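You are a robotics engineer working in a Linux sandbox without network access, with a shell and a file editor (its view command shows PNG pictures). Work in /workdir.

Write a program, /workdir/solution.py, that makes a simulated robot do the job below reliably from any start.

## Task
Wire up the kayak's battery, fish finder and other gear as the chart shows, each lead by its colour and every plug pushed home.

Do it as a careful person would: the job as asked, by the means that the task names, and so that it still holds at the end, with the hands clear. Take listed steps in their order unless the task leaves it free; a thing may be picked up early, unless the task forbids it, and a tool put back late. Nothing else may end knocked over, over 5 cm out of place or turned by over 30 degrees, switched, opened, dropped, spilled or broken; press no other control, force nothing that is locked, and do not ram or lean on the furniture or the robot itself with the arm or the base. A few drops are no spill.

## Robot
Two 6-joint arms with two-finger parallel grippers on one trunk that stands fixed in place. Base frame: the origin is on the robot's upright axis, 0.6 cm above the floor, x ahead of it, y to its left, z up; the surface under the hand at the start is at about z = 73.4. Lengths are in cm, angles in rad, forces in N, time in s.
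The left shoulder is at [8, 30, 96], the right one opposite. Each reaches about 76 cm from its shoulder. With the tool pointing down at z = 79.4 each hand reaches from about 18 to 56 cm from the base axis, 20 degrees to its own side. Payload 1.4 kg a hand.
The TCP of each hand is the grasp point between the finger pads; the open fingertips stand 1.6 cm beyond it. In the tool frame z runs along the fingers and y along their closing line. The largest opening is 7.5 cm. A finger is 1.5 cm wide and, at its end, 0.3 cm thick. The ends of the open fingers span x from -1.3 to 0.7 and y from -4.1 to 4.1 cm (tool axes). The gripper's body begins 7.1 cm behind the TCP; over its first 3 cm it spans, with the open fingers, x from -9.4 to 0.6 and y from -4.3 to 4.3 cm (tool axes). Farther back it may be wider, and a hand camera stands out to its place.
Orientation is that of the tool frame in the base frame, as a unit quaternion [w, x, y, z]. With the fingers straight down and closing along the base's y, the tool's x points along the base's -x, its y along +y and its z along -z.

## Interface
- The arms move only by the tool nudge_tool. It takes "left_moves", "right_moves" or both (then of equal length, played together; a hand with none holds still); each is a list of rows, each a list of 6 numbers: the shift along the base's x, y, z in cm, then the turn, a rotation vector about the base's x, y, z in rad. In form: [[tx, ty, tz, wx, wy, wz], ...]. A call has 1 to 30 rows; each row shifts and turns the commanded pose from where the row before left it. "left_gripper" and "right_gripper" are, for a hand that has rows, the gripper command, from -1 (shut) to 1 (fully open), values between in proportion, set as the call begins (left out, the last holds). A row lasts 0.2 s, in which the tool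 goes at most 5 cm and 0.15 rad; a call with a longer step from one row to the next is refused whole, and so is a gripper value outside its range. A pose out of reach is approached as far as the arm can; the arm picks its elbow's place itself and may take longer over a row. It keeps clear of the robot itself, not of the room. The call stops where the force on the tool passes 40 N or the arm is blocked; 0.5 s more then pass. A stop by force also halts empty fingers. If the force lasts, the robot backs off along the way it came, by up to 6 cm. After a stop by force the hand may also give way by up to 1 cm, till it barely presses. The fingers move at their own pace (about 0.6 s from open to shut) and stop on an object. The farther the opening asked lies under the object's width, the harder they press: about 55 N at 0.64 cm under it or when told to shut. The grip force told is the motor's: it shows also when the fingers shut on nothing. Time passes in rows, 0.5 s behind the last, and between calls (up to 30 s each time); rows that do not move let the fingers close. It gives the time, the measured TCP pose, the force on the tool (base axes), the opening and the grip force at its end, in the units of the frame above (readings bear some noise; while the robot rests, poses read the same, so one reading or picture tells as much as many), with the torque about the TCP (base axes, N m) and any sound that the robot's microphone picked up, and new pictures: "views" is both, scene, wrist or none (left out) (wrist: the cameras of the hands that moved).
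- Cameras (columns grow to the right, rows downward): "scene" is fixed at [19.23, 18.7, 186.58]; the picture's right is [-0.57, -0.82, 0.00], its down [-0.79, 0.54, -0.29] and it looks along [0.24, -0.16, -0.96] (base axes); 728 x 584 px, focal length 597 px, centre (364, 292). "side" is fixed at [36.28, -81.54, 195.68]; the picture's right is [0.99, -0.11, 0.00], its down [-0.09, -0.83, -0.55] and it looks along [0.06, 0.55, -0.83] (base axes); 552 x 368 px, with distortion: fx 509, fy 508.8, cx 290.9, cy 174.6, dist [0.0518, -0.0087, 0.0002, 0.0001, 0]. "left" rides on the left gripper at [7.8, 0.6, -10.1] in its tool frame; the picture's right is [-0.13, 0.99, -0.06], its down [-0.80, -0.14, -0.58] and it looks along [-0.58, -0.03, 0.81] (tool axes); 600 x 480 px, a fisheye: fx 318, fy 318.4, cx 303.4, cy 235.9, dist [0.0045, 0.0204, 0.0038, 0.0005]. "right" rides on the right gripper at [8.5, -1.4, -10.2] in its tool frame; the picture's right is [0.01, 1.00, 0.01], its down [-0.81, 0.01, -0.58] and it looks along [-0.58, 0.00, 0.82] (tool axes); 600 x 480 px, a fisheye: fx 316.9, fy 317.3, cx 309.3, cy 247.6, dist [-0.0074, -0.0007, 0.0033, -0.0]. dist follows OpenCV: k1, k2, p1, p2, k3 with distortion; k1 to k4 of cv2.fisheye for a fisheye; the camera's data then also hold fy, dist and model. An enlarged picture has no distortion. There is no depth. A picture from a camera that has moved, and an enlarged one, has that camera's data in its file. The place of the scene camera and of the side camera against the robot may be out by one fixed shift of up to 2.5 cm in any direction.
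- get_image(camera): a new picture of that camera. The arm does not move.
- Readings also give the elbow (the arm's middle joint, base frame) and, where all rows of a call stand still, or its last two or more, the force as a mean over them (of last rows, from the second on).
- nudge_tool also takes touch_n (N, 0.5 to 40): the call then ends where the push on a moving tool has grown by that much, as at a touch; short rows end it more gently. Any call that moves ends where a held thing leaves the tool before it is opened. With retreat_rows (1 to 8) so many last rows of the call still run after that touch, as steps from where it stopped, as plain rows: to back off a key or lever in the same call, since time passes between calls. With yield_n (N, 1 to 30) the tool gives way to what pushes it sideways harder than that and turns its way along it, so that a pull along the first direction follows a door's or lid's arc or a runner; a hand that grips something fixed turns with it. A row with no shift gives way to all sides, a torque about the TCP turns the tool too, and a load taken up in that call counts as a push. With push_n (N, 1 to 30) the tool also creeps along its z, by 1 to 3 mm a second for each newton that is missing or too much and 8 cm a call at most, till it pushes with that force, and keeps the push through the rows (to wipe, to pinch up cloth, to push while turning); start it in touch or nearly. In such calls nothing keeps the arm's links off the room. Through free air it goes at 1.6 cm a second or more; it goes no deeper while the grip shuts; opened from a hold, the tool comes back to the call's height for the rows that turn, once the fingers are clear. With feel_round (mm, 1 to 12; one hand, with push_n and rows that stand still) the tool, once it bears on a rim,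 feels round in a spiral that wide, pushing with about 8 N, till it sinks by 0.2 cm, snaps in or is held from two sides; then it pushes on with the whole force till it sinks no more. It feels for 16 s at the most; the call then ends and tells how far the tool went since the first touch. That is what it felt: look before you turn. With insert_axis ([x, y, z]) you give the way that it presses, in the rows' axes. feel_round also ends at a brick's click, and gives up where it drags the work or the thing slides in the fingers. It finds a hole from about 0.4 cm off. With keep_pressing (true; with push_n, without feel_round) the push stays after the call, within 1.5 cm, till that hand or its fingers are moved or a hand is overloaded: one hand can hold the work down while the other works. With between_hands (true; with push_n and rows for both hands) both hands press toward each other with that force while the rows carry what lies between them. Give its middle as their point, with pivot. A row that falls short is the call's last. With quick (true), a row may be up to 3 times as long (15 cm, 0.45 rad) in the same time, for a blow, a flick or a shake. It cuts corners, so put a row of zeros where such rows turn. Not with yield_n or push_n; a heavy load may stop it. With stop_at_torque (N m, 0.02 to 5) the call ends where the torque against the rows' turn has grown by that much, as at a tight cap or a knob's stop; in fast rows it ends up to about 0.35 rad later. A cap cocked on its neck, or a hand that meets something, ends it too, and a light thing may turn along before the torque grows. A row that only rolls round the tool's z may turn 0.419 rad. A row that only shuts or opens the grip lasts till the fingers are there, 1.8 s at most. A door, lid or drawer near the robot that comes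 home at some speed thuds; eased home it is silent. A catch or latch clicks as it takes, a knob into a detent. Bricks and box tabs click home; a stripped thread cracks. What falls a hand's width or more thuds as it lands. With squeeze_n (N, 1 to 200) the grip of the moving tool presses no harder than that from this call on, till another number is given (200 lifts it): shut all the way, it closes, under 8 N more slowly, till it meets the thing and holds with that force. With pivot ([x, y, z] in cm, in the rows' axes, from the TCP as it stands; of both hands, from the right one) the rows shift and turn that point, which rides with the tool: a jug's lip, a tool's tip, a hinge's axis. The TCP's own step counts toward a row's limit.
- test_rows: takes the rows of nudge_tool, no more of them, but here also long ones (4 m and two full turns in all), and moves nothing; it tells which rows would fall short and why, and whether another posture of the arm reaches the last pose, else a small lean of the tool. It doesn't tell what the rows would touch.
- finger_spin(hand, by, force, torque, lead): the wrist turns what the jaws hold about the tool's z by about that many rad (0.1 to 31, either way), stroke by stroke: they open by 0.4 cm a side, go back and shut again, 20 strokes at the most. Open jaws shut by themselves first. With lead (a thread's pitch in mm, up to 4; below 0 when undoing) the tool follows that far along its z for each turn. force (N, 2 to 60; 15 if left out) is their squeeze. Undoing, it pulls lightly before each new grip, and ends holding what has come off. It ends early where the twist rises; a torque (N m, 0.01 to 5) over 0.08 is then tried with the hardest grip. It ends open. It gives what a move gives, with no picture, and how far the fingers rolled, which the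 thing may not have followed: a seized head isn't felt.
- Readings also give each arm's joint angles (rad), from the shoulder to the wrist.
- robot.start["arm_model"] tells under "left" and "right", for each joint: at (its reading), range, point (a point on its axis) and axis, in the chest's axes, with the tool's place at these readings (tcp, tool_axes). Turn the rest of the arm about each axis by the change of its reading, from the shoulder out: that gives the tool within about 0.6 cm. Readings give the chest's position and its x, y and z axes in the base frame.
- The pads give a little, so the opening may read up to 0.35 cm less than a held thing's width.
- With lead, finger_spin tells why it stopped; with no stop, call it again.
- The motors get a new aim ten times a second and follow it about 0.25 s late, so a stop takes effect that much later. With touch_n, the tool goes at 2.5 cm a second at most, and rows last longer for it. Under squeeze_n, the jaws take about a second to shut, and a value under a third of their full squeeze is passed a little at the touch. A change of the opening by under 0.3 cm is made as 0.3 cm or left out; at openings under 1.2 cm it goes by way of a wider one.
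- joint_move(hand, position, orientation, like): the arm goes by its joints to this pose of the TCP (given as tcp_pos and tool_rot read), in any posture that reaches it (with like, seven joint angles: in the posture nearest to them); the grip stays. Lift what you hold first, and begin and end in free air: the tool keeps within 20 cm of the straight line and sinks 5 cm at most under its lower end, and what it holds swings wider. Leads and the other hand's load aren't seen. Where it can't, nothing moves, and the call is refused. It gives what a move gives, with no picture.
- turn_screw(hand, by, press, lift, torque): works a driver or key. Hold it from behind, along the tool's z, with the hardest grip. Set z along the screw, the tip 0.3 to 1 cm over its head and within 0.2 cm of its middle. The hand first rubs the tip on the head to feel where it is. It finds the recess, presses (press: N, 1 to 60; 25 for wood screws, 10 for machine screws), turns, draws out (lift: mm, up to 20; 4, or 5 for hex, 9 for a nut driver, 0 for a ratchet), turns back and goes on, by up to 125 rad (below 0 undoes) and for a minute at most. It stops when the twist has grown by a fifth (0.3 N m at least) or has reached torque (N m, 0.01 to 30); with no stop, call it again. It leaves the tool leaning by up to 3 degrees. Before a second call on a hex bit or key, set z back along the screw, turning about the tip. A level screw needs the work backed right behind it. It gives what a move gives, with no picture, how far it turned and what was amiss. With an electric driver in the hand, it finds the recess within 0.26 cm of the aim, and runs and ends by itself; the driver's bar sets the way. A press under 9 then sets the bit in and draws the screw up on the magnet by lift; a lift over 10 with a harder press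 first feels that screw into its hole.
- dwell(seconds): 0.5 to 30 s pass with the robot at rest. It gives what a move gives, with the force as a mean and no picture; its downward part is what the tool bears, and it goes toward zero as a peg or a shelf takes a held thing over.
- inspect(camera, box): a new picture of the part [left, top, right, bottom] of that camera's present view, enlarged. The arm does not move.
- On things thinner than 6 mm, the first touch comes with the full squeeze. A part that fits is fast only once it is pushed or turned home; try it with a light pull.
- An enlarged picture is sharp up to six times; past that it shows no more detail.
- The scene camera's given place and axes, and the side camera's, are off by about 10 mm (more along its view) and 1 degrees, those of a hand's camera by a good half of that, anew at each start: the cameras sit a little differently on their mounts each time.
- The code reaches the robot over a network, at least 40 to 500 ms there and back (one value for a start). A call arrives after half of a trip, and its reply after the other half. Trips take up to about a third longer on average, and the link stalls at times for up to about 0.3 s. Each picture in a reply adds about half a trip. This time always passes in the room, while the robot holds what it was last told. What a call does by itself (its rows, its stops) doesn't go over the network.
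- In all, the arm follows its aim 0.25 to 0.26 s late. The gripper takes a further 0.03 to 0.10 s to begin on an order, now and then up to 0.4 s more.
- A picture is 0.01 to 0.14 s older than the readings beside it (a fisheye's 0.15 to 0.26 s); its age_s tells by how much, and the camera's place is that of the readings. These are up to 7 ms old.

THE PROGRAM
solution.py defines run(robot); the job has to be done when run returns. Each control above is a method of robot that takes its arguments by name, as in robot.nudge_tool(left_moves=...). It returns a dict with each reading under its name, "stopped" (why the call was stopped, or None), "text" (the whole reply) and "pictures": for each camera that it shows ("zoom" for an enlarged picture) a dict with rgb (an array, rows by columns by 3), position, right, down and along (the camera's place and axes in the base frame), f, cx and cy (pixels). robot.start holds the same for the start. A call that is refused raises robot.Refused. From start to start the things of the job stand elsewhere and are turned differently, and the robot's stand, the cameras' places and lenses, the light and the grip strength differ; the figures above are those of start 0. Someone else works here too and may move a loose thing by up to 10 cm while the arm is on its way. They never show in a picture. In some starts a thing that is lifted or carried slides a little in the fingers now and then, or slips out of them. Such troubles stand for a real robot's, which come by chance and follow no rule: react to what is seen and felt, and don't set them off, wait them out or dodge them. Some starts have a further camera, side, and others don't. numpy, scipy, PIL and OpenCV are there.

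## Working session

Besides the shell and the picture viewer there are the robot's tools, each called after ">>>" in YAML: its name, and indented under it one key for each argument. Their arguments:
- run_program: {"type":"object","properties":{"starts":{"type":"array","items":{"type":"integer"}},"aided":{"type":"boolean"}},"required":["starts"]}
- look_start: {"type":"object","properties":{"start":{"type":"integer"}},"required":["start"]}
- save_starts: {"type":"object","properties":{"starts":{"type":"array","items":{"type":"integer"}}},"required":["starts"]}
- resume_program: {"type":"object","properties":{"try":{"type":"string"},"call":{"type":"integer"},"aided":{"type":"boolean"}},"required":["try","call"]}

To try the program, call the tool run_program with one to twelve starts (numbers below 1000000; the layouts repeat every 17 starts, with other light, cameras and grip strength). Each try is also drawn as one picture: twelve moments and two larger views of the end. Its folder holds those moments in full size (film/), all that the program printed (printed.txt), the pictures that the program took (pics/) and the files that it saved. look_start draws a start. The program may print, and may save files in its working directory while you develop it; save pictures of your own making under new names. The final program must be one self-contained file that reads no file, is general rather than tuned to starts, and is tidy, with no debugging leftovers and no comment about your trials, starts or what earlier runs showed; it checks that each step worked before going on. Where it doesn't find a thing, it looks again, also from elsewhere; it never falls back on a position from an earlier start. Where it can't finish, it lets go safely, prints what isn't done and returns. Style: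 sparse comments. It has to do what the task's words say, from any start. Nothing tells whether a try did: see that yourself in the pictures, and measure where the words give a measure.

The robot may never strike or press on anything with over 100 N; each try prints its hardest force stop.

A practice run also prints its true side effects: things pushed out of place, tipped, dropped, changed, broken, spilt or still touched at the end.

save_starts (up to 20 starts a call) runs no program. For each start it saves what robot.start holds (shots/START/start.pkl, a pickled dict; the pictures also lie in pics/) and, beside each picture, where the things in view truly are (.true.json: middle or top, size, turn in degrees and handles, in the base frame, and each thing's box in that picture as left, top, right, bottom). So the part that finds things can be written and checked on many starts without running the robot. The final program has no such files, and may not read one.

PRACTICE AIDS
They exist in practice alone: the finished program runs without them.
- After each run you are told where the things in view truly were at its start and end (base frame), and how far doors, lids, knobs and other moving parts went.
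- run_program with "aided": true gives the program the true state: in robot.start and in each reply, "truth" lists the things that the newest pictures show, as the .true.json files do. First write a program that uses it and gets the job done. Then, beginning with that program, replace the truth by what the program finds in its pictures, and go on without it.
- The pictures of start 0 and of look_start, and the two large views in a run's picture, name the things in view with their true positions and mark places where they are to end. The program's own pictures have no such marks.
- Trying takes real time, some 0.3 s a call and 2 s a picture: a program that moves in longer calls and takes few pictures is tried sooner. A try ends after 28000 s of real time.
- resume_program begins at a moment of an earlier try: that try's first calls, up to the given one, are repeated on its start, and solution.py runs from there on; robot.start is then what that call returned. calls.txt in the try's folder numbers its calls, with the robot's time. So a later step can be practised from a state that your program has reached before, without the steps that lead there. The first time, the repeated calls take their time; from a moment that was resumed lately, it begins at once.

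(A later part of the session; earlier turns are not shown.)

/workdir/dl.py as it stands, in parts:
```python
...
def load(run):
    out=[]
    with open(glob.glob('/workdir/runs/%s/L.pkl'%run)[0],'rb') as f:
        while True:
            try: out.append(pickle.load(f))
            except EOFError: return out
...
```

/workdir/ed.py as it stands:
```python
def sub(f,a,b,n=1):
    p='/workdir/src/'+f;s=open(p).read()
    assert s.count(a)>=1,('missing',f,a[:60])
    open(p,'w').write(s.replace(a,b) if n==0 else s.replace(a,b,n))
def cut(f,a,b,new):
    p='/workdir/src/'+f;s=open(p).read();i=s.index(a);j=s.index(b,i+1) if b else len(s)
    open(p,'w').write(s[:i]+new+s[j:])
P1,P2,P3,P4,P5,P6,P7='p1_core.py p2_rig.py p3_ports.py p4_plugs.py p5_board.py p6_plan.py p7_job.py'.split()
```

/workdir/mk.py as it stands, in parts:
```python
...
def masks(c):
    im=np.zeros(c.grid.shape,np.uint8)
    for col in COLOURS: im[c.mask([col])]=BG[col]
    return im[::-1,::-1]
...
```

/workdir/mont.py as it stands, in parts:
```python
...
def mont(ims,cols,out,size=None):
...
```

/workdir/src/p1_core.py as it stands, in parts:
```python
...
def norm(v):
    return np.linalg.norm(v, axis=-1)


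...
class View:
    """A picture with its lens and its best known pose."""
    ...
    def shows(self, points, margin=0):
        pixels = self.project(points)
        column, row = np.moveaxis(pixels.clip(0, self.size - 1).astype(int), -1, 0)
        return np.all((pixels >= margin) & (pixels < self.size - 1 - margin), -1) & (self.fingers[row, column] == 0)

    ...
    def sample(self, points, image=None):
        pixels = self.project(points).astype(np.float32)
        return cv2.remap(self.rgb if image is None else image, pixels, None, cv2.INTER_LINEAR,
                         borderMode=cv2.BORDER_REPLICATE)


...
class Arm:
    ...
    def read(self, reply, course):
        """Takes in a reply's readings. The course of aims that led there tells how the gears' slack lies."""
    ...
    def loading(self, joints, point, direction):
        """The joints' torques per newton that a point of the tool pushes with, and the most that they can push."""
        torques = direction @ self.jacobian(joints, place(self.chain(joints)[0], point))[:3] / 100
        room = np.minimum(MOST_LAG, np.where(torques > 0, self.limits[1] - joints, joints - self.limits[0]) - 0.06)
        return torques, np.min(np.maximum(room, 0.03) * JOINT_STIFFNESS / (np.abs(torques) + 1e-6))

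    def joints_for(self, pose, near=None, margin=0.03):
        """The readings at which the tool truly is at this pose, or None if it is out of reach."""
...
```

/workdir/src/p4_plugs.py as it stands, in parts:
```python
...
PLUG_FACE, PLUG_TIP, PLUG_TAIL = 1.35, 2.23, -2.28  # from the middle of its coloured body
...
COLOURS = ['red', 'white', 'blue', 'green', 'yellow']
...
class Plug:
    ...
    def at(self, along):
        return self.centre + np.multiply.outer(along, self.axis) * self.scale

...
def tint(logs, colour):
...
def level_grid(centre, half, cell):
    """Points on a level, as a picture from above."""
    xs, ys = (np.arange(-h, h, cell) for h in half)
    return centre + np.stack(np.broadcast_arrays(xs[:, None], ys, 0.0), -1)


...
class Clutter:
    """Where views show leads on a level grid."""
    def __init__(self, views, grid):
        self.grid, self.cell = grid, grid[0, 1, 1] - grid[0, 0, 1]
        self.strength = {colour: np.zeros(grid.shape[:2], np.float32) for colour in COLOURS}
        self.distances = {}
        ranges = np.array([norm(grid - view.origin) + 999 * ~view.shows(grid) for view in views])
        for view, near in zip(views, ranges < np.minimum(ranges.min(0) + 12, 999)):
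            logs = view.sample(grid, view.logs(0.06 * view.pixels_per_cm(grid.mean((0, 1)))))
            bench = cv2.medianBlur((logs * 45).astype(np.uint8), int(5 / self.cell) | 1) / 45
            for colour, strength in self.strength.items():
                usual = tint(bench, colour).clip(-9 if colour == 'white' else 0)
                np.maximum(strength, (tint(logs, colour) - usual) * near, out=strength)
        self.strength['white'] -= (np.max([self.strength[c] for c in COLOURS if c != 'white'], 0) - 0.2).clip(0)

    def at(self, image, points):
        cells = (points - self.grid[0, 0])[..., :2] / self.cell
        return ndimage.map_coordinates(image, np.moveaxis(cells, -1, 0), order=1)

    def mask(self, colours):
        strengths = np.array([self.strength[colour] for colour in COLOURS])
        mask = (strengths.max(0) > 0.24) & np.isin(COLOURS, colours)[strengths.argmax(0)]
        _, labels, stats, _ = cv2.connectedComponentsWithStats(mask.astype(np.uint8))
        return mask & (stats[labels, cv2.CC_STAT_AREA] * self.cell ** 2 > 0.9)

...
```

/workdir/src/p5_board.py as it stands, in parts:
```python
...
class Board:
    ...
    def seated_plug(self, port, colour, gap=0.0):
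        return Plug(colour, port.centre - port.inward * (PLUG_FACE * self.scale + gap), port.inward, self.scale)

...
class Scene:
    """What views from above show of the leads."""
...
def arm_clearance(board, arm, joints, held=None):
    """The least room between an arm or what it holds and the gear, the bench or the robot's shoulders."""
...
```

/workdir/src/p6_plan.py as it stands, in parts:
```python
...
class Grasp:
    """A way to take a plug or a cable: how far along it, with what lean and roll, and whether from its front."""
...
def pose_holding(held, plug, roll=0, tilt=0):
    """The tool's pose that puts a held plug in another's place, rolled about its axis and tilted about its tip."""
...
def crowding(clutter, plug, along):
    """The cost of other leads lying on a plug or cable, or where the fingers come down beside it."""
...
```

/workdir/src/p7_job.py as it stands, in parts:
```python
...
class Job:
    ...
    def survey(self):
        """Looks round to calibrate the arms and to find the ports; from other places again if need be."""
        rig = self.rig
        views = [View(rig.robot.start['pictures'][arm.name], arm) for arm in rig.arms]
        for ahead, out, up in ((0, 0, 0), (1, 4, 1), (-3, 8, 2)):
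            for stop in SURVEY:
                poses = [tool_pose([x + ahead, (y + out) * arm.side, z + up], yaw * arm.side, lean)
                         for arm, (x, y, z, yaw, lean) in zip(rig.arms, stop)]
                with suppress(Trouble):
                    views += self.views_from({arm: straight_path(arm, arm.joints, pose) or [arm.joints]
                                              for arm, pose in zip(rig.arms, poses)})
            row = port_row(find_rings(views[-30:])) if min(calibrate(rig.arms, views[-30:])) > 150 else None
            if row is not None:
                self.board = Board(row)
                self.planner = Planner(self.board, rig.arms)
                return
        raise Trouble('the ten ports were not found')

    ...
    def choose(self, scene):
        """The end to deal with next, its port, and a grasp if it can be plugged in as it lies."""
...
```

```bash
cd /workdir && cat dl.py lg.py lk.py mk.py dec.py sq.py ed.py; ls runs | tail -20
```

```text
exec(open('/workdir/lib.py').read());exec(open('/workdir/src/d1.py').read())
def load(run):
    out=[]
    with open(glob.glob('/workdir/runs/%s/L.pkl'%run)[0],'rb') as f:
        while True:
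            try: out.append(pickle.load(f))
            except EOFError: return out
def tile(v,p,tag='',S=300,draw=True):
    im=v.rgb[...,::-1].copy()
    if draw: im=draw_plug(v,p.at(1.35),p.axis,p.scale,im)
    x,y=v.project(p.centre);w=int(min(600,v.pixels_per_cm(p.centre)*(3.2 if abs(p.axis@unit(p.centre-v.origin))>.92 else 7)))
    im=cv2.resize(cv2.getRectSubPix(im,(w,w),(float(np.clip(x,0,599)),float(np.clip(y,0,599)))),(S,S),interpolation=cv2.INTER_AREA)[::-1,::-1].copy()
    cv2.putText(im,tag+' %.2f'%p.score,(2,14),0,.5,(0,255,0));return im
import sys,re,glob
def rounds(run):
    t=open('/workdir/runs/%s/printed.txt'%run).read().rstrip()
    for part in re.split(r'\n(?=\[\d+\] (?:LOOK|pressing))',t)[1:]:
        n=re.match(r'\[(\d+)',part)[1];o=[n]
        for l in part.split('\n'):
            l=re.sub(r'\[ *(-?[\d.]+) +(-?[\d.]+) +([67]\d\.\d?) *\]',lambda m:'(%.0f,%.0f)'%(float(m[1]),float(m[2])),l)
            if 'LOOK' in l or l.startswith(('seated','   ends')): continue
            if m:=re.search(r'\] shift (\S+) (y-?\d+) r\S+ s(\S+) .*-> \(G\((.*?)\) (\S+) .*turn(-?\d+)\) \w~?(\S+)',l): o.append('SH %s%s%s by %s %s>%s t%s'%(m[1],m[2],'?'*(m[3]=='0.00'),m[4].replace(' ',''),m[5][1:] if '~' in m[5] else '',m[7],m[6]))
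            elif m:=re.search(r'examine (.) .*-> \( (\S+) (y-?\d+) r(-?\d+)',l):
                if len(o)<2: o.append(m[1]+' '+m[2]+m[3]+(' r'+m[4])*(abs(int(m[4]))>4))
            elif m:=re.search(r'take G\((.*?)\).*w([\d.]+)$',l):
                if not o[1].startswith('SH'): o.append(m[1][2:].replace(' r0',''))
            elif m:=re.search(r'held \[ *(\S+) +(\S+?) *\].*line_up .* s[\d.]+ (\S+) .*?(\S+) -?1.00 -> .* r(\d+) s(\S+)',l): o.append('%s.%s h%s r%s'%(m[3][:3],m[4][:3],m[2],m[5])+(' s'+m[6])*(float(m[6])<1))
            elif m:=re.match(r'push tilt(-?\d+) roll(-?\d+) .*(HOME|MISS) ?(\S*)',l):
                s=re.findall(r'(-?\d+)N:(-?[\d.]+)',l);f=max(s,key=lambda x:int(x[0]));o.append('%s%s %sN d%s'%(('t%s '%m[1])*(abs(int(m[1]))>0),m[3],f[0],f[1])+' '+m[4]+' x%d'%l.count(' 3N')*(l.count(' 3N')>1)+' BLOCKED'*('stopped' in l))
            elif 'pressing' in l: o.append('PRESS')
            elif m:=re.search(r'examine (.) (\S+) (y-?\d+).*!!',l):
                if len(o)<2: o.append(m[1]+' '+m[2]+m[3])
            elif l.endswith('!!'): pass
            else: o.append(re.sub(r' +',' ',l.replace('TROUBLE the','!').replace('Looking again, as','!').replace('array','').replace('; the commanded pose is now the measured one',''))[:150])
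        yield ' '.join(o).replace('0.','.') if 0 else ' '.join(o)
for a in sys.argv[1:]:
    if a[0]=='-': continue
    for d in sorted(glob.glob('/workdir/runs/'+a)):
        R=list(rounds(d.split('/')[-1]));print('==',d.split('/')[-1])
        for r in R:
            if '-b' not in sys.argv or re.search(r'!|MISS|#|DONE|TROUBLE|Error|MOVED',r): print(r)
exec(open('dl.py').read())
def top(views,board,S=7):
    c=board.at_height(board.middle*[1,0,1]-[11,0,0],0.5)
    g=level_grid(c,(19,62),1/S)[::-1,::-1].copy()
    d=[norm(g-v.origin)+999*~v.shows(g) for v in views]
    im=np.choose(np.argmin(d,0)[...,None],[v.sample(g) for v in views])[...,::-1].copy()
    return im,lambda p:np.int32((g[0,0]-p)[...,1::-1]*S)
def looks(items,out,cols=2):
    ims=[]
    for run,calls in items:
      for r in load(run):
        if r[0]=='look' and (not calls or any(0<r[1]-c<=4 for c in calls)):
            im,px=top(r[2],r[3]);cv2.putText(im,'%s %d'%(run,r[1]),(5,20),0,.6,(0,255,0),2);ims.append(im)
            for y in range(-50,51,10): cv2.putText(im,str(y),(int(px(np.array([0,y,0]))[0])-6,im.shape[0]-3),0,.35,(255,255,0))
            for x in range(20,61,10): cv2.putText(im,str(x),(0,int(px(np.array([x,0,0]))[1])+4),0,.35,(255,255,0))
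    mont(ims,cols,out)
if __name__=='__main__': looks([(a.split(':')[0],[int(x) for x in a.split(':')[1].split(',') if x]) for a in sys.argv[1:]],'tmp/lk.png')
exec(open('lk.py').read().split('if __name__')[0])
BG=dict(red=(0,0,255),white=(255,255,255),blue=(255,120,0),green=(0,255,0),yellow=(0,255,255))
def masks(c):
    im=np.zeros(c.grid.shape,np.uint8)
    for col in COLOURS: im[c.mask([col])]=BG[col]
    return im[::-1,::-1]
if __name__=='__main__':
  ims=[]
  for a in sys.argv[1:]:
    run,c=a.split(':');r=[r for r in load(run) if r[0]=='look' and r[1]>int(c)][0]
    sc=Scene(r[3],r[2]);ims.append(masks(sc.clutter)[100:380,100:-100])
  mont(ims,2,'tmp/lk.png')
# replay decisions offline on saved look-outs: dec.py run:call,call
exec(open('lk.py').read().split('if __name__')[0])
BG=dict(red=(0,0,255),white=(255,255,255),blue=(255,120,0),green=(0,255,0),yellow=(0,255,255))
def decide(run,calls,fresh=True):
  for r in load(run):
    c=[c for c in calls if 0<r[1]-c<=5]
    if r[0]!='look' or not c: continue
    D=pickle.load(open('runs/%s/S%d.pkl'%(run,c[-1]),'rb'));job=Job.__new__(Job);job.__dict__.update(D['job'])
    job.rig=types.SimpleNamespace(arms=D['arms']);job.planner.arms=D['arms']
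    for a in D['arms']: a.limits[0,2]=LEAST_ELBOW
    if fresh: job.setbacks=[]
    t=time.time();sc=Scene(job.board,r[2]);im,px=top(r[2],job.board)
    P=lambda p:tuple(int(x) for x in px(p))
    for col in CHART:
        if job.open_ports(col):
            for e in sc.loose_ends(col):
                for p in e.cable[::2]: cv2.circle(im,P(p),1,(0,0,0),-1)
                cv2.circle(im,P(e.plug.centre),13,BG[col],2 if e.plug.score else 1)
    try:
        end,port,g=job.choose(sc);txt='%s %s %s'%(end.colour,port,fmt(g))
        cv2.circle(im,P(end.plug.centre),18,(255,0,255),1)
        if not g:
            g,piece,m=job.planner.shift(end,[port],sc.clutter,lambda p:job.tried('hold',p));txt+=' SH %s %s'%(fmt(g),fmt(m))
            q=piece.moved(m);cv2.arrowedLine(im,P(piece.centre),P(q.centre),(255,0,255),2);cv2.line(im,P(q.at(-2)),P(q.at(2)),(255,255,0),2)
    except Trouble as e: txt=str(e)
    cv2.putText(im,'%s:%d %s %.0fs'%(run[-2:],c[-1],txt,time.time()-t),(5,16),0,.5,(0,255,0),1);yield im
if __name__=='__main__':
    mont([im for a in sys.argv[1:] if a[0]!='-' for im in decide(a.split(':')[0],[int(x) for x in a.split(':')[1].split(',')],'-k' not in sys.argv)],2,'tmp/lk.png')
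# sq.py run first last y0 y1 : look-outs with the logged shift drawn in
exec(open('lk.py').read().split('if __name__')[0])
import re
def seq(run,a,b,y0,y1,S=7):
    t=open('runs/%s/printed.txt'%run).read();parts={int(re.match(r'\[(\d+)',p)[1]):p for p in re.split(r'\n(?=\[\d+\] LOOK)',t)[1:]}
    for r in load(run):
        if r[0]!='look': continue
        c=max(k for k in parts if k<r[1])
        if not a<=c<=b: continue
        im,px=top(r[2],r[3],S);P=lambda p:tuple(int(x) for x in px(p))
        V=lambda s:np.array([float(x) for x in s.split()])
        if m:=re.search(r'\] shift .*-> \(G\(.*?\) \w~?\[(.*?)\] .*turn(-?\d+)\) \w~?\[(.*?)\] y(-?\d+)',parts[c]):
            ok='Looking again' not in parts[c];col=(255,0,255) if ok else (0,0,0)
            cv2.arrowedLine(im,P(V(m[1])),P(V(m[3])),col,1);h=heading(int(m[4]))*2;cv2.line(im,P(V(m[3])-h),P(V(m[3])+h),(255,255,0),1)
        x0,x1=P(np.array([0,y1,0]))[0],P(np.array([0,y0,0]))[0];im=im[:,max(x0,0):x1].copy()
        cv2.putText(im,str(c),(3,16),0,.55,(0,255,0),2);yield im
if __name__=='__main__':
    ims=[im for a in sys.argv[1:] for im in seq(a.split(',')[0],*map(int,a.split(',')[1:]))]
    mont(ims,max(1,1750//ims[0].shape[1]),'tmp/lk.png')
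def sub(f,a,b,n=1):
    p='/workdir/src/'+f;s=open(p).read()
    assert s.count(a)>=1,('missing',f,a[:60])
    open(p,'w').write(s.replace(a,b) if n==0 else s.replace(a,b,n))
def cut(f,a,b,new):
    p='/workdir/src/'+f;s=open(p).read();i=s.index(a);j=s.index(b,i+1) if b else len(s)
    open(p,'w').write(s[:i]+new+s[j:])
P1,P2,P3,P4,P5,P6,P7='p1_core.py p2_rig.py p3_ports.py p4_plugs.py p5_board.py p6_plan.py p7_job.py'.split()
014_start34
014_start35
014_start39
015_start47
016_start47
017_start47
018_start36
018_start37
018_start45
019_start37
020_start37
021_start34
021_start36
021_start39
021_start40
021_start41
021_start42
022_start56
022_start57
022_start58
```

```bash
cd /workdir && python3 lg.py '022_start57' | cut -c1-260 | head -90
```

```text
== 022_start57
27 R g(37,-22)y84 r5 l45 bat.SOL h0.04 r45 MISS 22N d0.14 g0.18
61 PRESS HOME 31N d0.79 g0.00
78 SH g(34,-39)y-95 by rl15r0 ~(35,-33)>(39,-29) t0
94 R g(38,-39)y-79 l48 sol.SOL h0.08 r48 HOME 16N d0.76 g0.58
121 SH b(44,-9)y152 by rl0r-20 ~(47,-12)>(34,-22) t-68 ! the blue lead cannot be taken there.
126 SH b(47,-48)y-90 by rl0r20 >(39,-46) t0 ! the fingers do not hold the blue lead as they should.
140 SH b(47,-48)y-89 by rl0r20 >(40,-46) t0
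157 R b(40,-46)y-95 l48 r12 liv.PUM h-0.11 r48 HOME 19N d0.42 g0.48
185 SH b(46,-6)y85 by rl35r-20 ~(46,-9)>(37,-2) t0
202 SH b(37,-1)y104 by rl35r0rev ~(43,-34)>(42,-39) t0 ! the fingers do not hold the blue lead as they should.
217 SH b(37,-2)y103 by rl15r0 ~(35,-18)>(34,-23) t0  # 228 force [([-2.3, -1.2, 8.8])]
234 R b(31,-4)y95 r7 l45 bat.PUM h0.05 r45 MISS 22N d0.50 g0.40
269 PRESS HOME 25N d0.22 g0.22
284 L r(45,30)y78 l48 r-12 fis.POW h0.09 r48 MISS 22N d0.38 g0.36
314 PRESS MISS 28N d0.10 g0.10
330 PRESS MISS 28N d0.01 g0.01
346 PRESS HOME 28N d0.34 g0.34
362 SH r(28,-7)y-89 by ll15r0 ~(28,-1)>(33,-1) t0
380 L r(32,-8)y-72 r5 l48 bat.FIN h0.01 r49 HOME 19N d1.07 g0.85
414 L y(29,4)y-104 r5 l48 fis.SON h0.01 r48 MISS 22N d0.70 g0.58
447 PRESS HOME 19N d0.01 g0.01
460 L y(34,40)y91 l48 tra.SON h0.05 r48 MISS 21N d0.41 g0.34
489 PRESS HOME 25N d0.07 g0.07
504 R w(35,-48)y-78 r6 l45 ste.LIG h-0.05 r45 HOME 19N d0.52 g0.62
532 SH w(46,6)y80 by rl35r0 ~(41,-7)>(30,-11) t68
549 SH w(56,-19)y-37 by rl15r0 ~(41,-16)>(32,-24) t0 ! the white lead cannot be taken there.
556 L w(24,-1)y-141 ! the white lead is not where it was seen.
562 SH w(-3,-29)y160? by rl15r0rev ~(30,-41)>(48,-56) t90
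579 SH w(7,-46)y153? by rl15r0rev ~(28,-56)>(51,-56) t0 ! the white lead is not where it was seen.
584 SH w(4,-48)y162? by rl15r0rev ~(26,-55)>(49,-55) t90 ! a pose is out of reach.
601 L w(24,-3)y-144 ! the white lead is not where it was seen.
607 SH w(53,-18)y-2 by rl35r0 ~(43,-15)>(34,-23) t23 ! the white lead cannot be taken there.
614 SH w(6,-48)y159? by rl15r0rev ~(25,-55)>(36,-35) t-68
630 SH w(9,-32)y146? by rl15r0rev ~(31,-47)>(53,-55) t0  # 643 force [([-10.8, 4.6, -1.5])]
646 SH w(-4,-38)y164? by rl15r0rev ~(27,-46)>(49,-54) t90 ! a pose is out of reach.
663 SH w(22,-37)y102 by rl15r0rev >(32,-29) t-23 ! the white lead is not where it was seen.
668 SH w(-4,-39)y168? by rl15r0rev ~(27,-46)>(49,-54) t90  # 680 force [([-0.3, 1. , 10. ])] ! a pose is out of reach.
685 SH w(-4,-39)y168? by rl15r0rev ~(30,-47)>(52,-55) t90 ! there is no clear way.
702 SH w(-4,-41)y172? by rl15r0rev ~(25,-46)>(46,-53) t90  # 713 force [([-0.2, 1.4, 10.5])]  # 714 force [([0. , 0.9, 9.5])] ! a pose is out of reach.
719 SH w(-4,-40)y169? by rl15r0rev ~(30,-46)>(52,-54) t68
735 ! no loose lead is seen.
738 ! no loose lead is seen.
741 ! no loose lead is seen.
744 ! no loose lead is seen.
747 ! no loose lead is seen.
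750 ! no loose lead is seen.
753 SH w(61,-58)y-62 by rl35r0 ~(58,-56)>(53,-54) t23 ! there is no clear way.
756 ! no loose lead is seen.
759 ! no loose lead is seen.
762 ! no loose lead is seen.
765 ! no loose lead is seen.
768 ! no loose lead is seen.
771 ! no loose lead is seen.
774 ! no loose lead is seen.
777 ! no loose lead is seen.
780 ! no loose lead is seen.
783 ! no loose lead is seen.
786 ! no loose lead is seen.
789 ! no loose lead is seen.
792 ! no loose lead is seen.
795 ! no loose lead is seen.
798 ! no loose lead is seen.
801 ! no loose lead is seen.
804 ! no loose lead is seen.
807 ! no loose lead is seen.
810 ! no loose lead is seen.
813 ! no loose lead is seen.
816 ! no loose lead is seen.
819 SH w(24,-1)y-148 by ll15r0 ~(27,2)>(33,7) t68 ! the white lead is not where it was seen.
825 ! no loose lead is seen.
829 SH w(56,-19)y-37 by rl15r0 ~(38,-16)>(28,-24) t0 ! the white lead cannot be taken there.
834 L w(24,-0)y-144 ! the white lead is not where it was seen.
840 ! no loose lead is seen.
844 ! no loose lead is seen.
847 ! no loose lead is seen.
850 ! no loose lead is seen.
853 SH w(61,-58)y-62 by rl35r11 ~(56,-54)>(51,-54) t23 ! there is no clear way.
856 ! no loose lead is seen.
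859 ! no loose lead is seen.
862 ! no loose lead is seen.
865 ! no loose lead is seen.
868 ! no loose lead is seen.
871 ! no loose lead is seen.
874 ! no loose lead is seen.
877 ! no loose lead is seen.
880 ! no loose lead is seen.
883 ! no loose lead is seen.
886 ! no loose lead is seen.
889 ! no loose lead is seen.
```

```bash
cd /workdir && cat lib.py mont.py; ls shots | head -40; ls runs/022_start57 | head -30; ls runs/022_start57/film | head
```

```text
import glob as _g
for _f in sorted(_g.glob('/workdir/src/p[0-9]*.py'))+['/workdir/src/dev_base.py']: exec(compile(open(_f).read(),_f,'exec'))
sys.path.insert(0,'/workdir')
from mont import mont
import sys,cv2,numpy as np
def mont(ims,cols,out,size=None):
    ims=[cv2.imread(i) if isinstance(i,str) else i for i in ims]
    if size: ims=[cv2.resize(i,size,interpolation=cv2.INTER_AREA if size[0]<i.shape[1] else cv2.INTER_CUBIC) for i in ims]
    h=max(i.shape[0] for i in ims);w=max(i.shape[1] for i in ims)
    rows=(len(ims)+cols-1)//cols
    M=np.zeros((rows*h,cols*w,3),np.uint8)
    for k,i in enumerate(ims):
        if i.ndim==2: i=np.dstack([i]*3)
        M[k//cols*h:k//cols*h+i.shape[0],k%cols*w:k%cols*w+i.shape[1]]=i
    cv2.imwrite(out,M)
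if __name__=='__main__':
    mont(sys.argv[3:],int(sys.argv[2]),sys.argv[1])
0
1
10
11
12
13
14
15
16
2
3
4
5
6
7
8
9
L.pkl
S121.pkl
S126.pkl
S140.pkl
S157.pkl
S185.pkl
S202.pkl
S217.pkl
S234.pkl
S27.pkl
S284.pkl
S362.pkl
S380.pkl
S414.pkl
S460.pkl
S504.pkl
S532.pkl
S549.pkl
S556.pkl
S562.pkl
S579.pkl
S584.pkl
S601.pkl
S607.pkl
S614.pkl
S630.pkl
S646.pkl
S663.pkl
S668.pkl
S685.pkl
00_0s.png
01_66s.png
02_101s.png
03_160s.png
04_261s.png
05_401s.png
06_553s.png
07_760s.png
08_940s.png
09_1166s.png
```

```bash
cd /workdir && ls shots/0 shots/0/pics; cat > tmp/all.py <<'E'
exec(open('lib.py').read())
import json
ims=[]
for s in range(17):
    st=pickle.load(open('shots/%d/start.pkl'%s,'rb'))
    v=View(st['pictures']['scene'])
    g=level_grid(np.array([45,0,74.0]),(28,66),1/4.4)[::-1,::-1].copy()
    im=v.sample(g)[...,::-1].copy();cv2.putText(im,str(s),(5,20),0,.7,(0,255,0),2);ims.append(im)
mont(ims,3,'tmp/all.png')
E
python3 tmp/all.py
```

```text
shots/0:
pics
start.pkl

shots/0/pics:
000_left.json
000_left.png
000_left.true.json
000_right.json
000_right.png
000_right.true.json
000_scene.json
000_scene.png
000_scene.true.json
000_side.json
000_side.png
000_side.true.json
```

View /workdir/tmp/all.png

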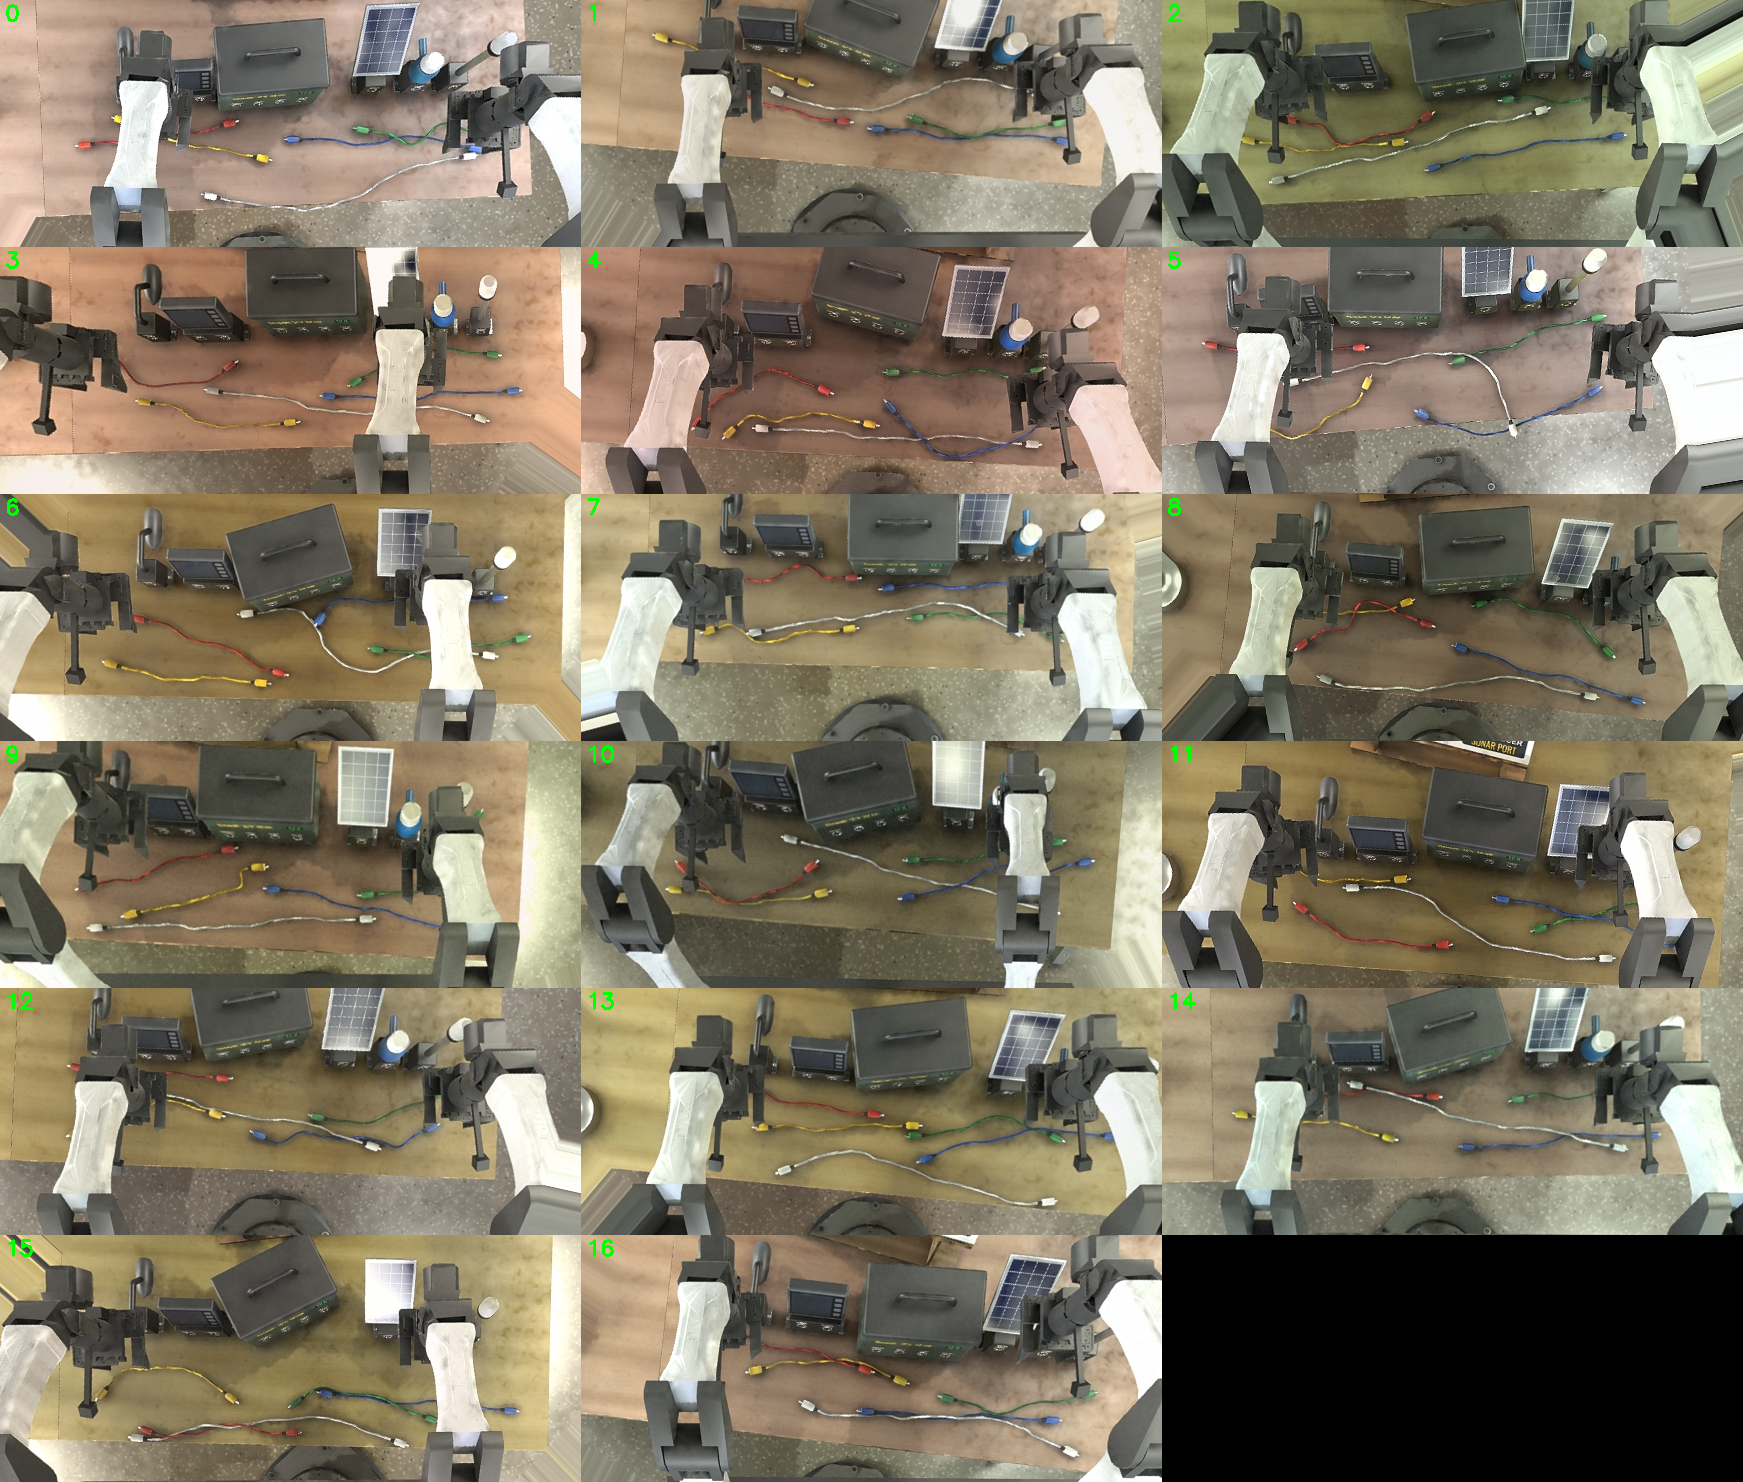

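```bash
cd /workdir && cp -r src src_022 && cat > tmp/w1.py <<'E'
exec(open('mk.py').read().split('if __name__==')[0].replace("open('lk.py').read().split('if __name__')[0]","open('lk.py').read().split('if __name__')[0]"))
ims=[]
for run,c in [('022_start58',27),('022_start56',27),('022_start57',504),('021_start34',27),('021_start36',27),('021_start41',27)]:
    r=[r for r in load(run) if r[0]=='look' and r[1]>int(c)][0]
    sc=Scene(r[3],r[2]);cl=sc.clutter
    g=cl.grid;d=[norm(g-v.origin)+999*~v.shows(g) for v in r[2]]
    im=np.choose(np.argmin(d,0)[...,None],[v.sample(g) for v in r[2]])[::-1,::-1,::-1]
    ims+= [im[130:370,100:-100],masks(cl)[130:370,100:-100]]
mont(ims,2,'tmp/lk.png')
E
python3 tmp/w1.py
```

```text
(no output)
```

View /workdir/tmp/lk.png

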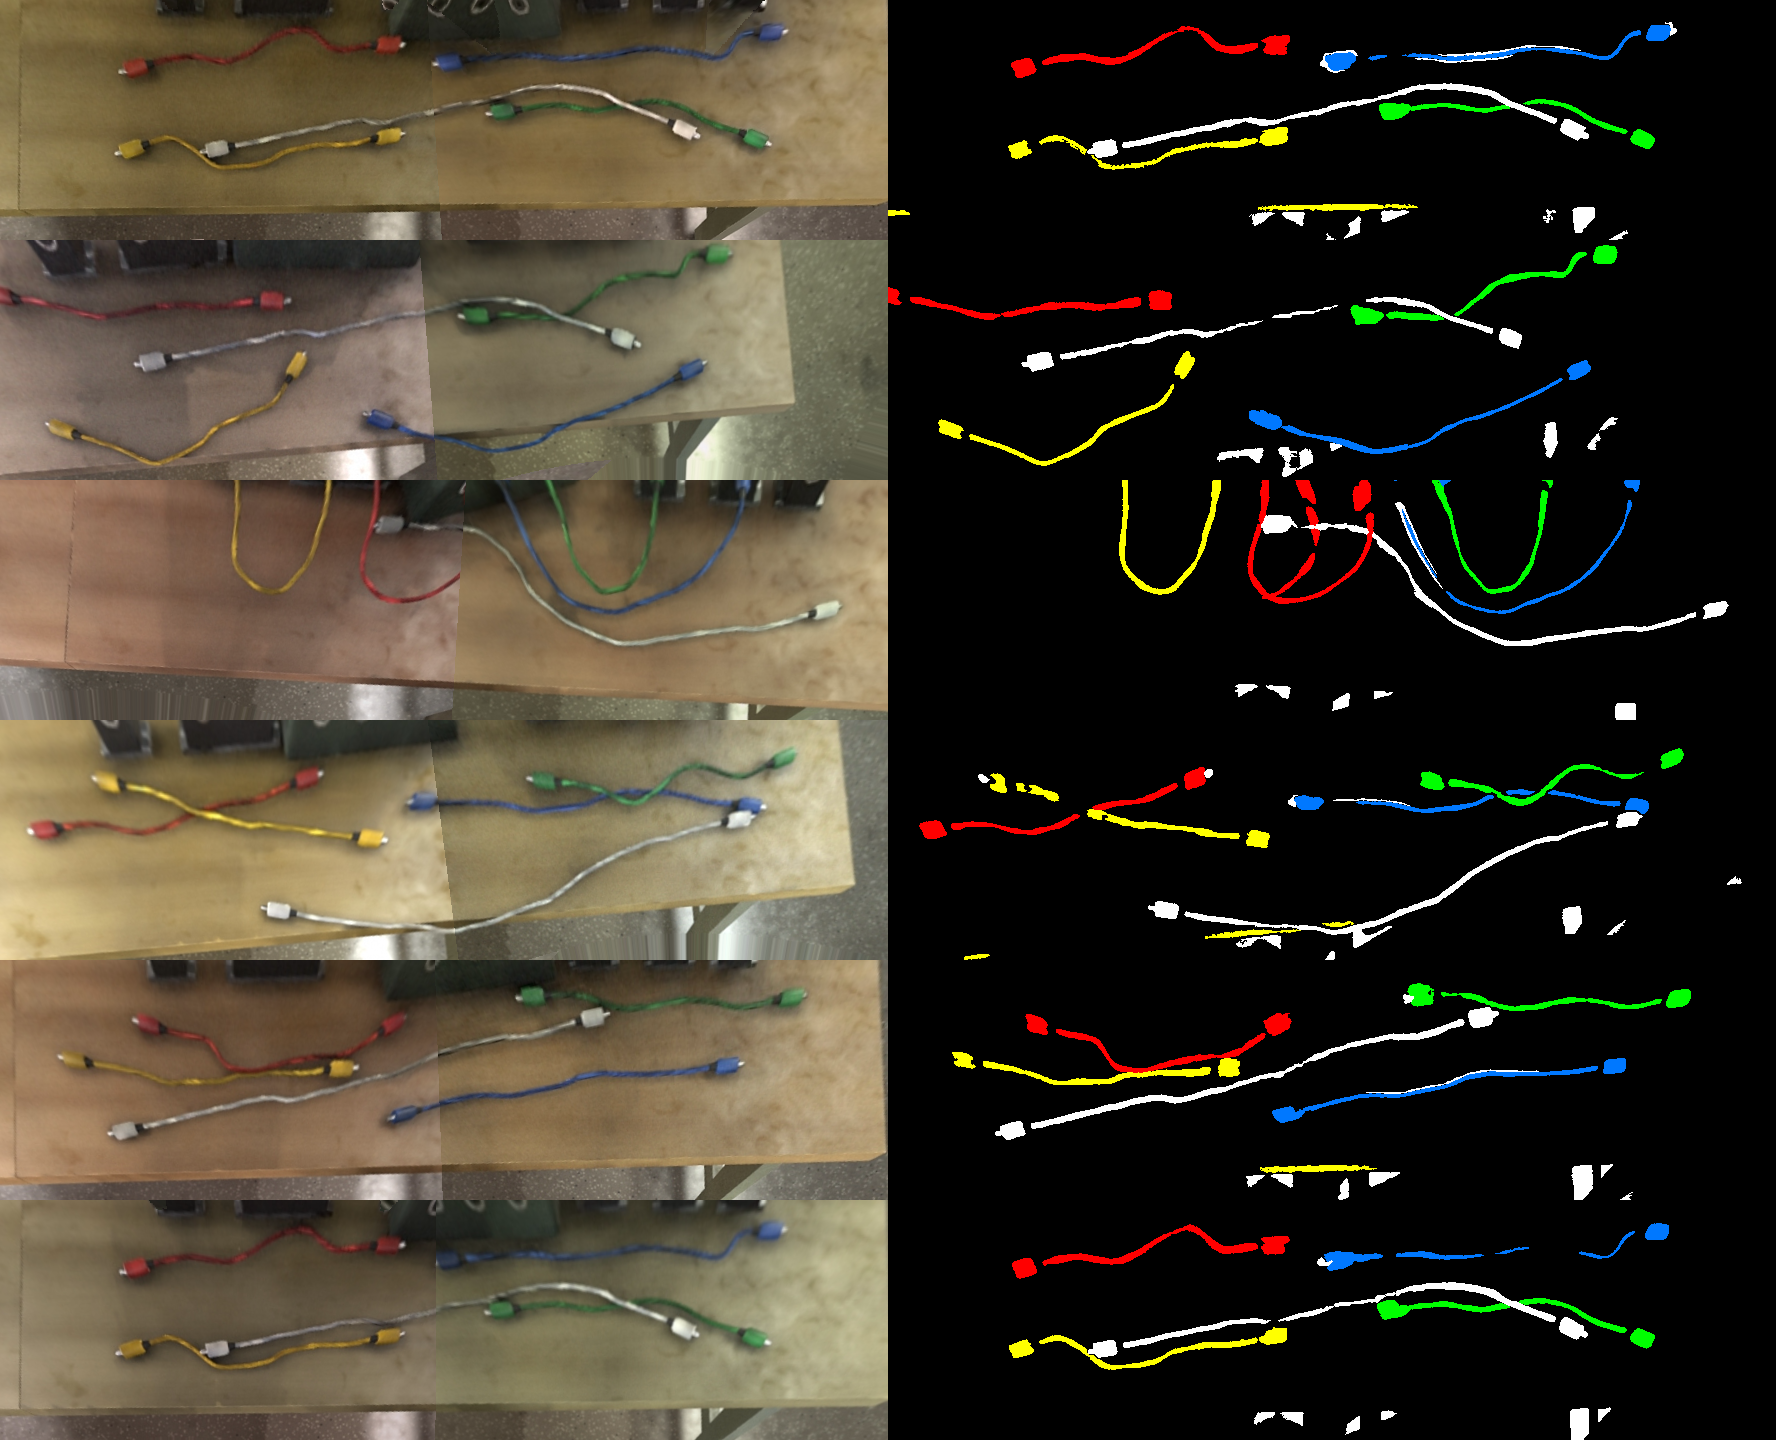

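```bash
cd /workdir && cat > tmp/e.py <<'E'
from ed import *
cut(P4,"            for colour, strength in self.strength.items():\n                usual","\n    def at(self, image",'''            brighter = (logs - bench).mean(-1)
            for colour, strength in self.strength.items():
                if colour == 'white':
                    seen = np.minimum(tint(logs, colour) - tint(bench, colour), 0.1 + 3 * brighter)
                else:
                    seen = tint(logs, colour) - tint(bench, colour).clip(-0.1 * (colour == 'blue'))
                np.maximum(strength, seen * near, out=strength)
        coloured = np.max([self.strength[colour] for colour in COLOURS if colour != 'white'], 0)
        self.strength['white'] -= (cv2.dilate(coloured, np.ones((int(0.3 / self.cell) | 1,) * 2)) - 0.2).clip(0)
''')
sub(P4,"return mask & (stats[labels, cv2.CC_STAT_AREA] * self.cell ** 2 > 0.9)","return mask & (norm(stats[:, [cv2.CC_STAT_WIDTH, cv2.CC_STAT_HEIGHT]]) * self.cell > 2.5)[labels]")
E
python3 - < tmp/e.py && python3 tmp/w1.py && cat > tmp/w2.py <<'E'
exec(open('mk.py').read().split('if __name__==')[0])
ims=[]
for run in ['022_start58','022_start56','022_start57','021_start34']:
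    R=[r for r in load(run) if r[0]=='fit' and len(r[2])==1]
    seen=set()
    for r in R:
        if r[1] in seen or r[-1].score<.55: continue
        seen.add(r[1]);v=r[2][0];p=r[-1]
        cl=Clutter([v],level_grid(p.centre,(6,6),0.06))
        c=crowding(cl,p,-.6)
        m=masks(cl)
        if c>0 or (p.colour!='white' and cl.mask(['white']).any()):
            im=np.hstack([v.sample(cl.grid)[::-1,::-1,::-1],m]).copy();cv2.putText(im,'%s:%d %s %.0f'%(run[-2:],r[1],p.colour,c),(3,14),0,.5,(0,255,0));ims.append(cv2.resize(im,None,fx=.7,fy=.7,interpolation=cv2.INTER_AREA))
print(len(ims));mont(ims,6,'tmp/lk2.png')
E
python3 tmp/w2.py
cat > tmp/pr.py <<'E'
exec(open('dl.py').read())
D=pickle.load(open('runs/022_start57/S284.pkl','rb'));pl=D['job']['planner'];pl.arms=D['arms'];b=pl.board
for port in list(b.ports.values())[::2]+[list(b.ports.values())[-1]]:
    plug=b.seated_plug(port,'red');arm=pl.arms[int(port.centre[1]<0)];print(port,port.centre)
    for lean in (54,58,62,66,70):
        o=[]
        for roll in (-45,-30,-15,0,15,30,45):
            held=Grasp(arm,-.6,lean).held(plug);pose=pose_holding(held,plug,roll)
            j=arm.joints_for(pose)
            o.append('   -     ' if j is None else '%4.1f/%4.1f'%(arm.loading(j,held.at(PLUG_TIP),port.inward)[1],arm_clearance(b,arm,j)))
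        print('  ',lean,*o)
E
python3 tmp/pr.py
```

```text
25
transducer SONAR [51.7  25.92 78.17]
   54 32.0/ 1.3 26.7/ 1.3 24.1/ 1.3 23.3/ 1.3 24.2/ 1.3 26.8/ 1.3 32.1/ 1.3
   58 32.2/ 1.3 28.4/ 1.3 25.7/ 1.3 24.9/ 1.3 25.8/ 1.3 28.6/ 1.3 34.5/ 1.3
   62 22.3/ 0.7 26.9/ 0.9 27.6/ 1.1 26.7/ 1.3 27.7/ 1.3 30.6/ 1.3 28.3/ 1.3
   66 11.2/ 0.1 17.8/ 0.1 20.9/ 0.2 22.4/ 0.5 22.6/ 1.0 21.3/ 1.3 16.9/ 1.3
   70  2.8/-0.6  7.1/-0.7 11.3/-0.7 13.1/-0.4 12.9/ 0.1 10.5/ 0.7  4.0/ 1.4
fish finder POWER [50.54 10.36 78.21]
   54 30.1/ 1.3 27.5/ 1.3 25.8/ 1.3 25.9/ 1.3 27.5/-0.2 30.9/-0.8 36.6/-1.7
   58 23.5/ 1.3 29.5/ 1.3 27.6/ 1.3 27.7/ 1.3 29.5/ 0.1 33.1/-0.7 39.4/-1.2
   62 16.3/ 0.8 28.3/ 0.9 29.9/ 1.2 30.0/ 1.3 31.9/ 0.2 35.9/-0.6 43.1/-0.7
   66  8.2/ 0.1 21.3/ 0.1 31.4/ 0.3 32.8/ 0.6 34.9/ 0.4 39.4/-0.2 47.6/-0.6
   70  2.9/-0.5 13.1/-0.7 23.6/-0.6 32.5/-0.3 38.8/ 0.1 43.9/ 0.2 53.4/ 0.0
battery LIGHT [47.84 -4.33 78.22]
   54 40.1/ 1.3 33.5/ 1.3 29.8/ 1.3 28.1/ 1.3 28.2/ 1.3 30.5/ 1.3 31.3/ 0.6
   58 43.8/ 1.3 36.3/ 1.3 32.2/ 1.3 30.4/ 1.3 30.6/ 1.2 33.2/ 1.0 23.6/ 0.6
   62 48.5/ 1.3 39.9/ 1.3 35.3/ 1.1 33.3/ 0.6 33.5/ 0.3 27.1/ 0.1 14.7/ 0.1
   66 54.5/ 1.3 44.4/ 0.8 39.2/ 0.1 36.7/-0.4 28.5/-0.7 18.6/-0.8  4.3/-0.6
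   70 42.7/ 0.9 39.6/-0.1 34.1/-0.8 27.3/-1.4 19.1/-1.6  8.3/-1.6    -     
battery SOLAR [ 50.2  -13.42  78.19]
   54 37.4/ 0.1 30.8/ 0.2 27.3/ 0.2 26.0/ 0.4 26.4/ 0.2 28.9/ 0.2 34.7/-1.2
   58 40.7/ 0.1 33.3/ 0.1 29.5/ 0.2 28.1/ 0.4 28.6/ 0.2 31.3/ 0.1 27.3/-1.3
   62 37.0/ 0.1 36.4/ 0.1 32.2/ 0.2 30.6/ 0.4 29.2/ 0.2 24.8/ 0.1 17.1/-0.5
   66 23.7/ 0.1 26.6/ 0.1 26.2/ 0.1 24.1/-0.4 20.6/-0.7 15.1/-0.8  5.2/-0.6
   70  7.8/ 0.2 13.9/-0.1 15.1/-0.8 13.7/-1.4 10.0/-1.7  3.2/-1.6    -     
livewell pump PUMP [ 48.3  -36.39  78.19]
   54 28.8/ 0.1 29.5/ 0.2 26.5/ 0.2 25.6/ 0.4 26.4/ 0.2 29.3/ 0.2 34.9/ 0.1
   58 17.4/ 0.1 25.0/ 0.1 28.5/ 0.2 27.6/ 0.4 28.5/ 0.2 31.7/ 0.1 36.3/ 0.1
   62  4.2/ 0.1 14.7/ 0.1 20.2/ 0.2 23.5/ 0.4 25.4/ 0.2 26.0/ 0.1 23.3/ 0.1
   66    -       2.5/ 0.1  9.4/ 0.1 13.2/-0.4 14.7/-0.7 13.7/-0.8  7.8/-0.6
   70    -         -         -       2.4/-1.4  2.5/-1.6  2.8/-1.6    -     
stern light LIGHT [ 47.79 -44.33  78.15]
   54 19.8/ 1.3 29.9/ 1.3 27.2/ 1.3 26.8/ 1.3 28.0/ 1.3 31.0/ 1.3 36.5/ 1.3
   58  9.7/ 1.3 23.0/ 1.3 29.5/ 1.3 28.9/ 1.3 30.3/ 1.2 33.6/ 0.9 39.9/ 0.7
   62  2.8/ 1.3 13.9/ 1.3 24.2/ 1.0 31.6/ 0.6 33.1/ 0.2 36.9/ 0.1 44.2/ 0.0
   66    -       2.8/ 0.7 14.5/ 0.1 23.1/-0.4 29.9/-0.7 35.3/-0.8 38.1/-0.7
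   70    -         -       2.6/-0.9 11.3/-1.4 17.4/-1.7 20.9/-1.7 19.8/-1.4
```

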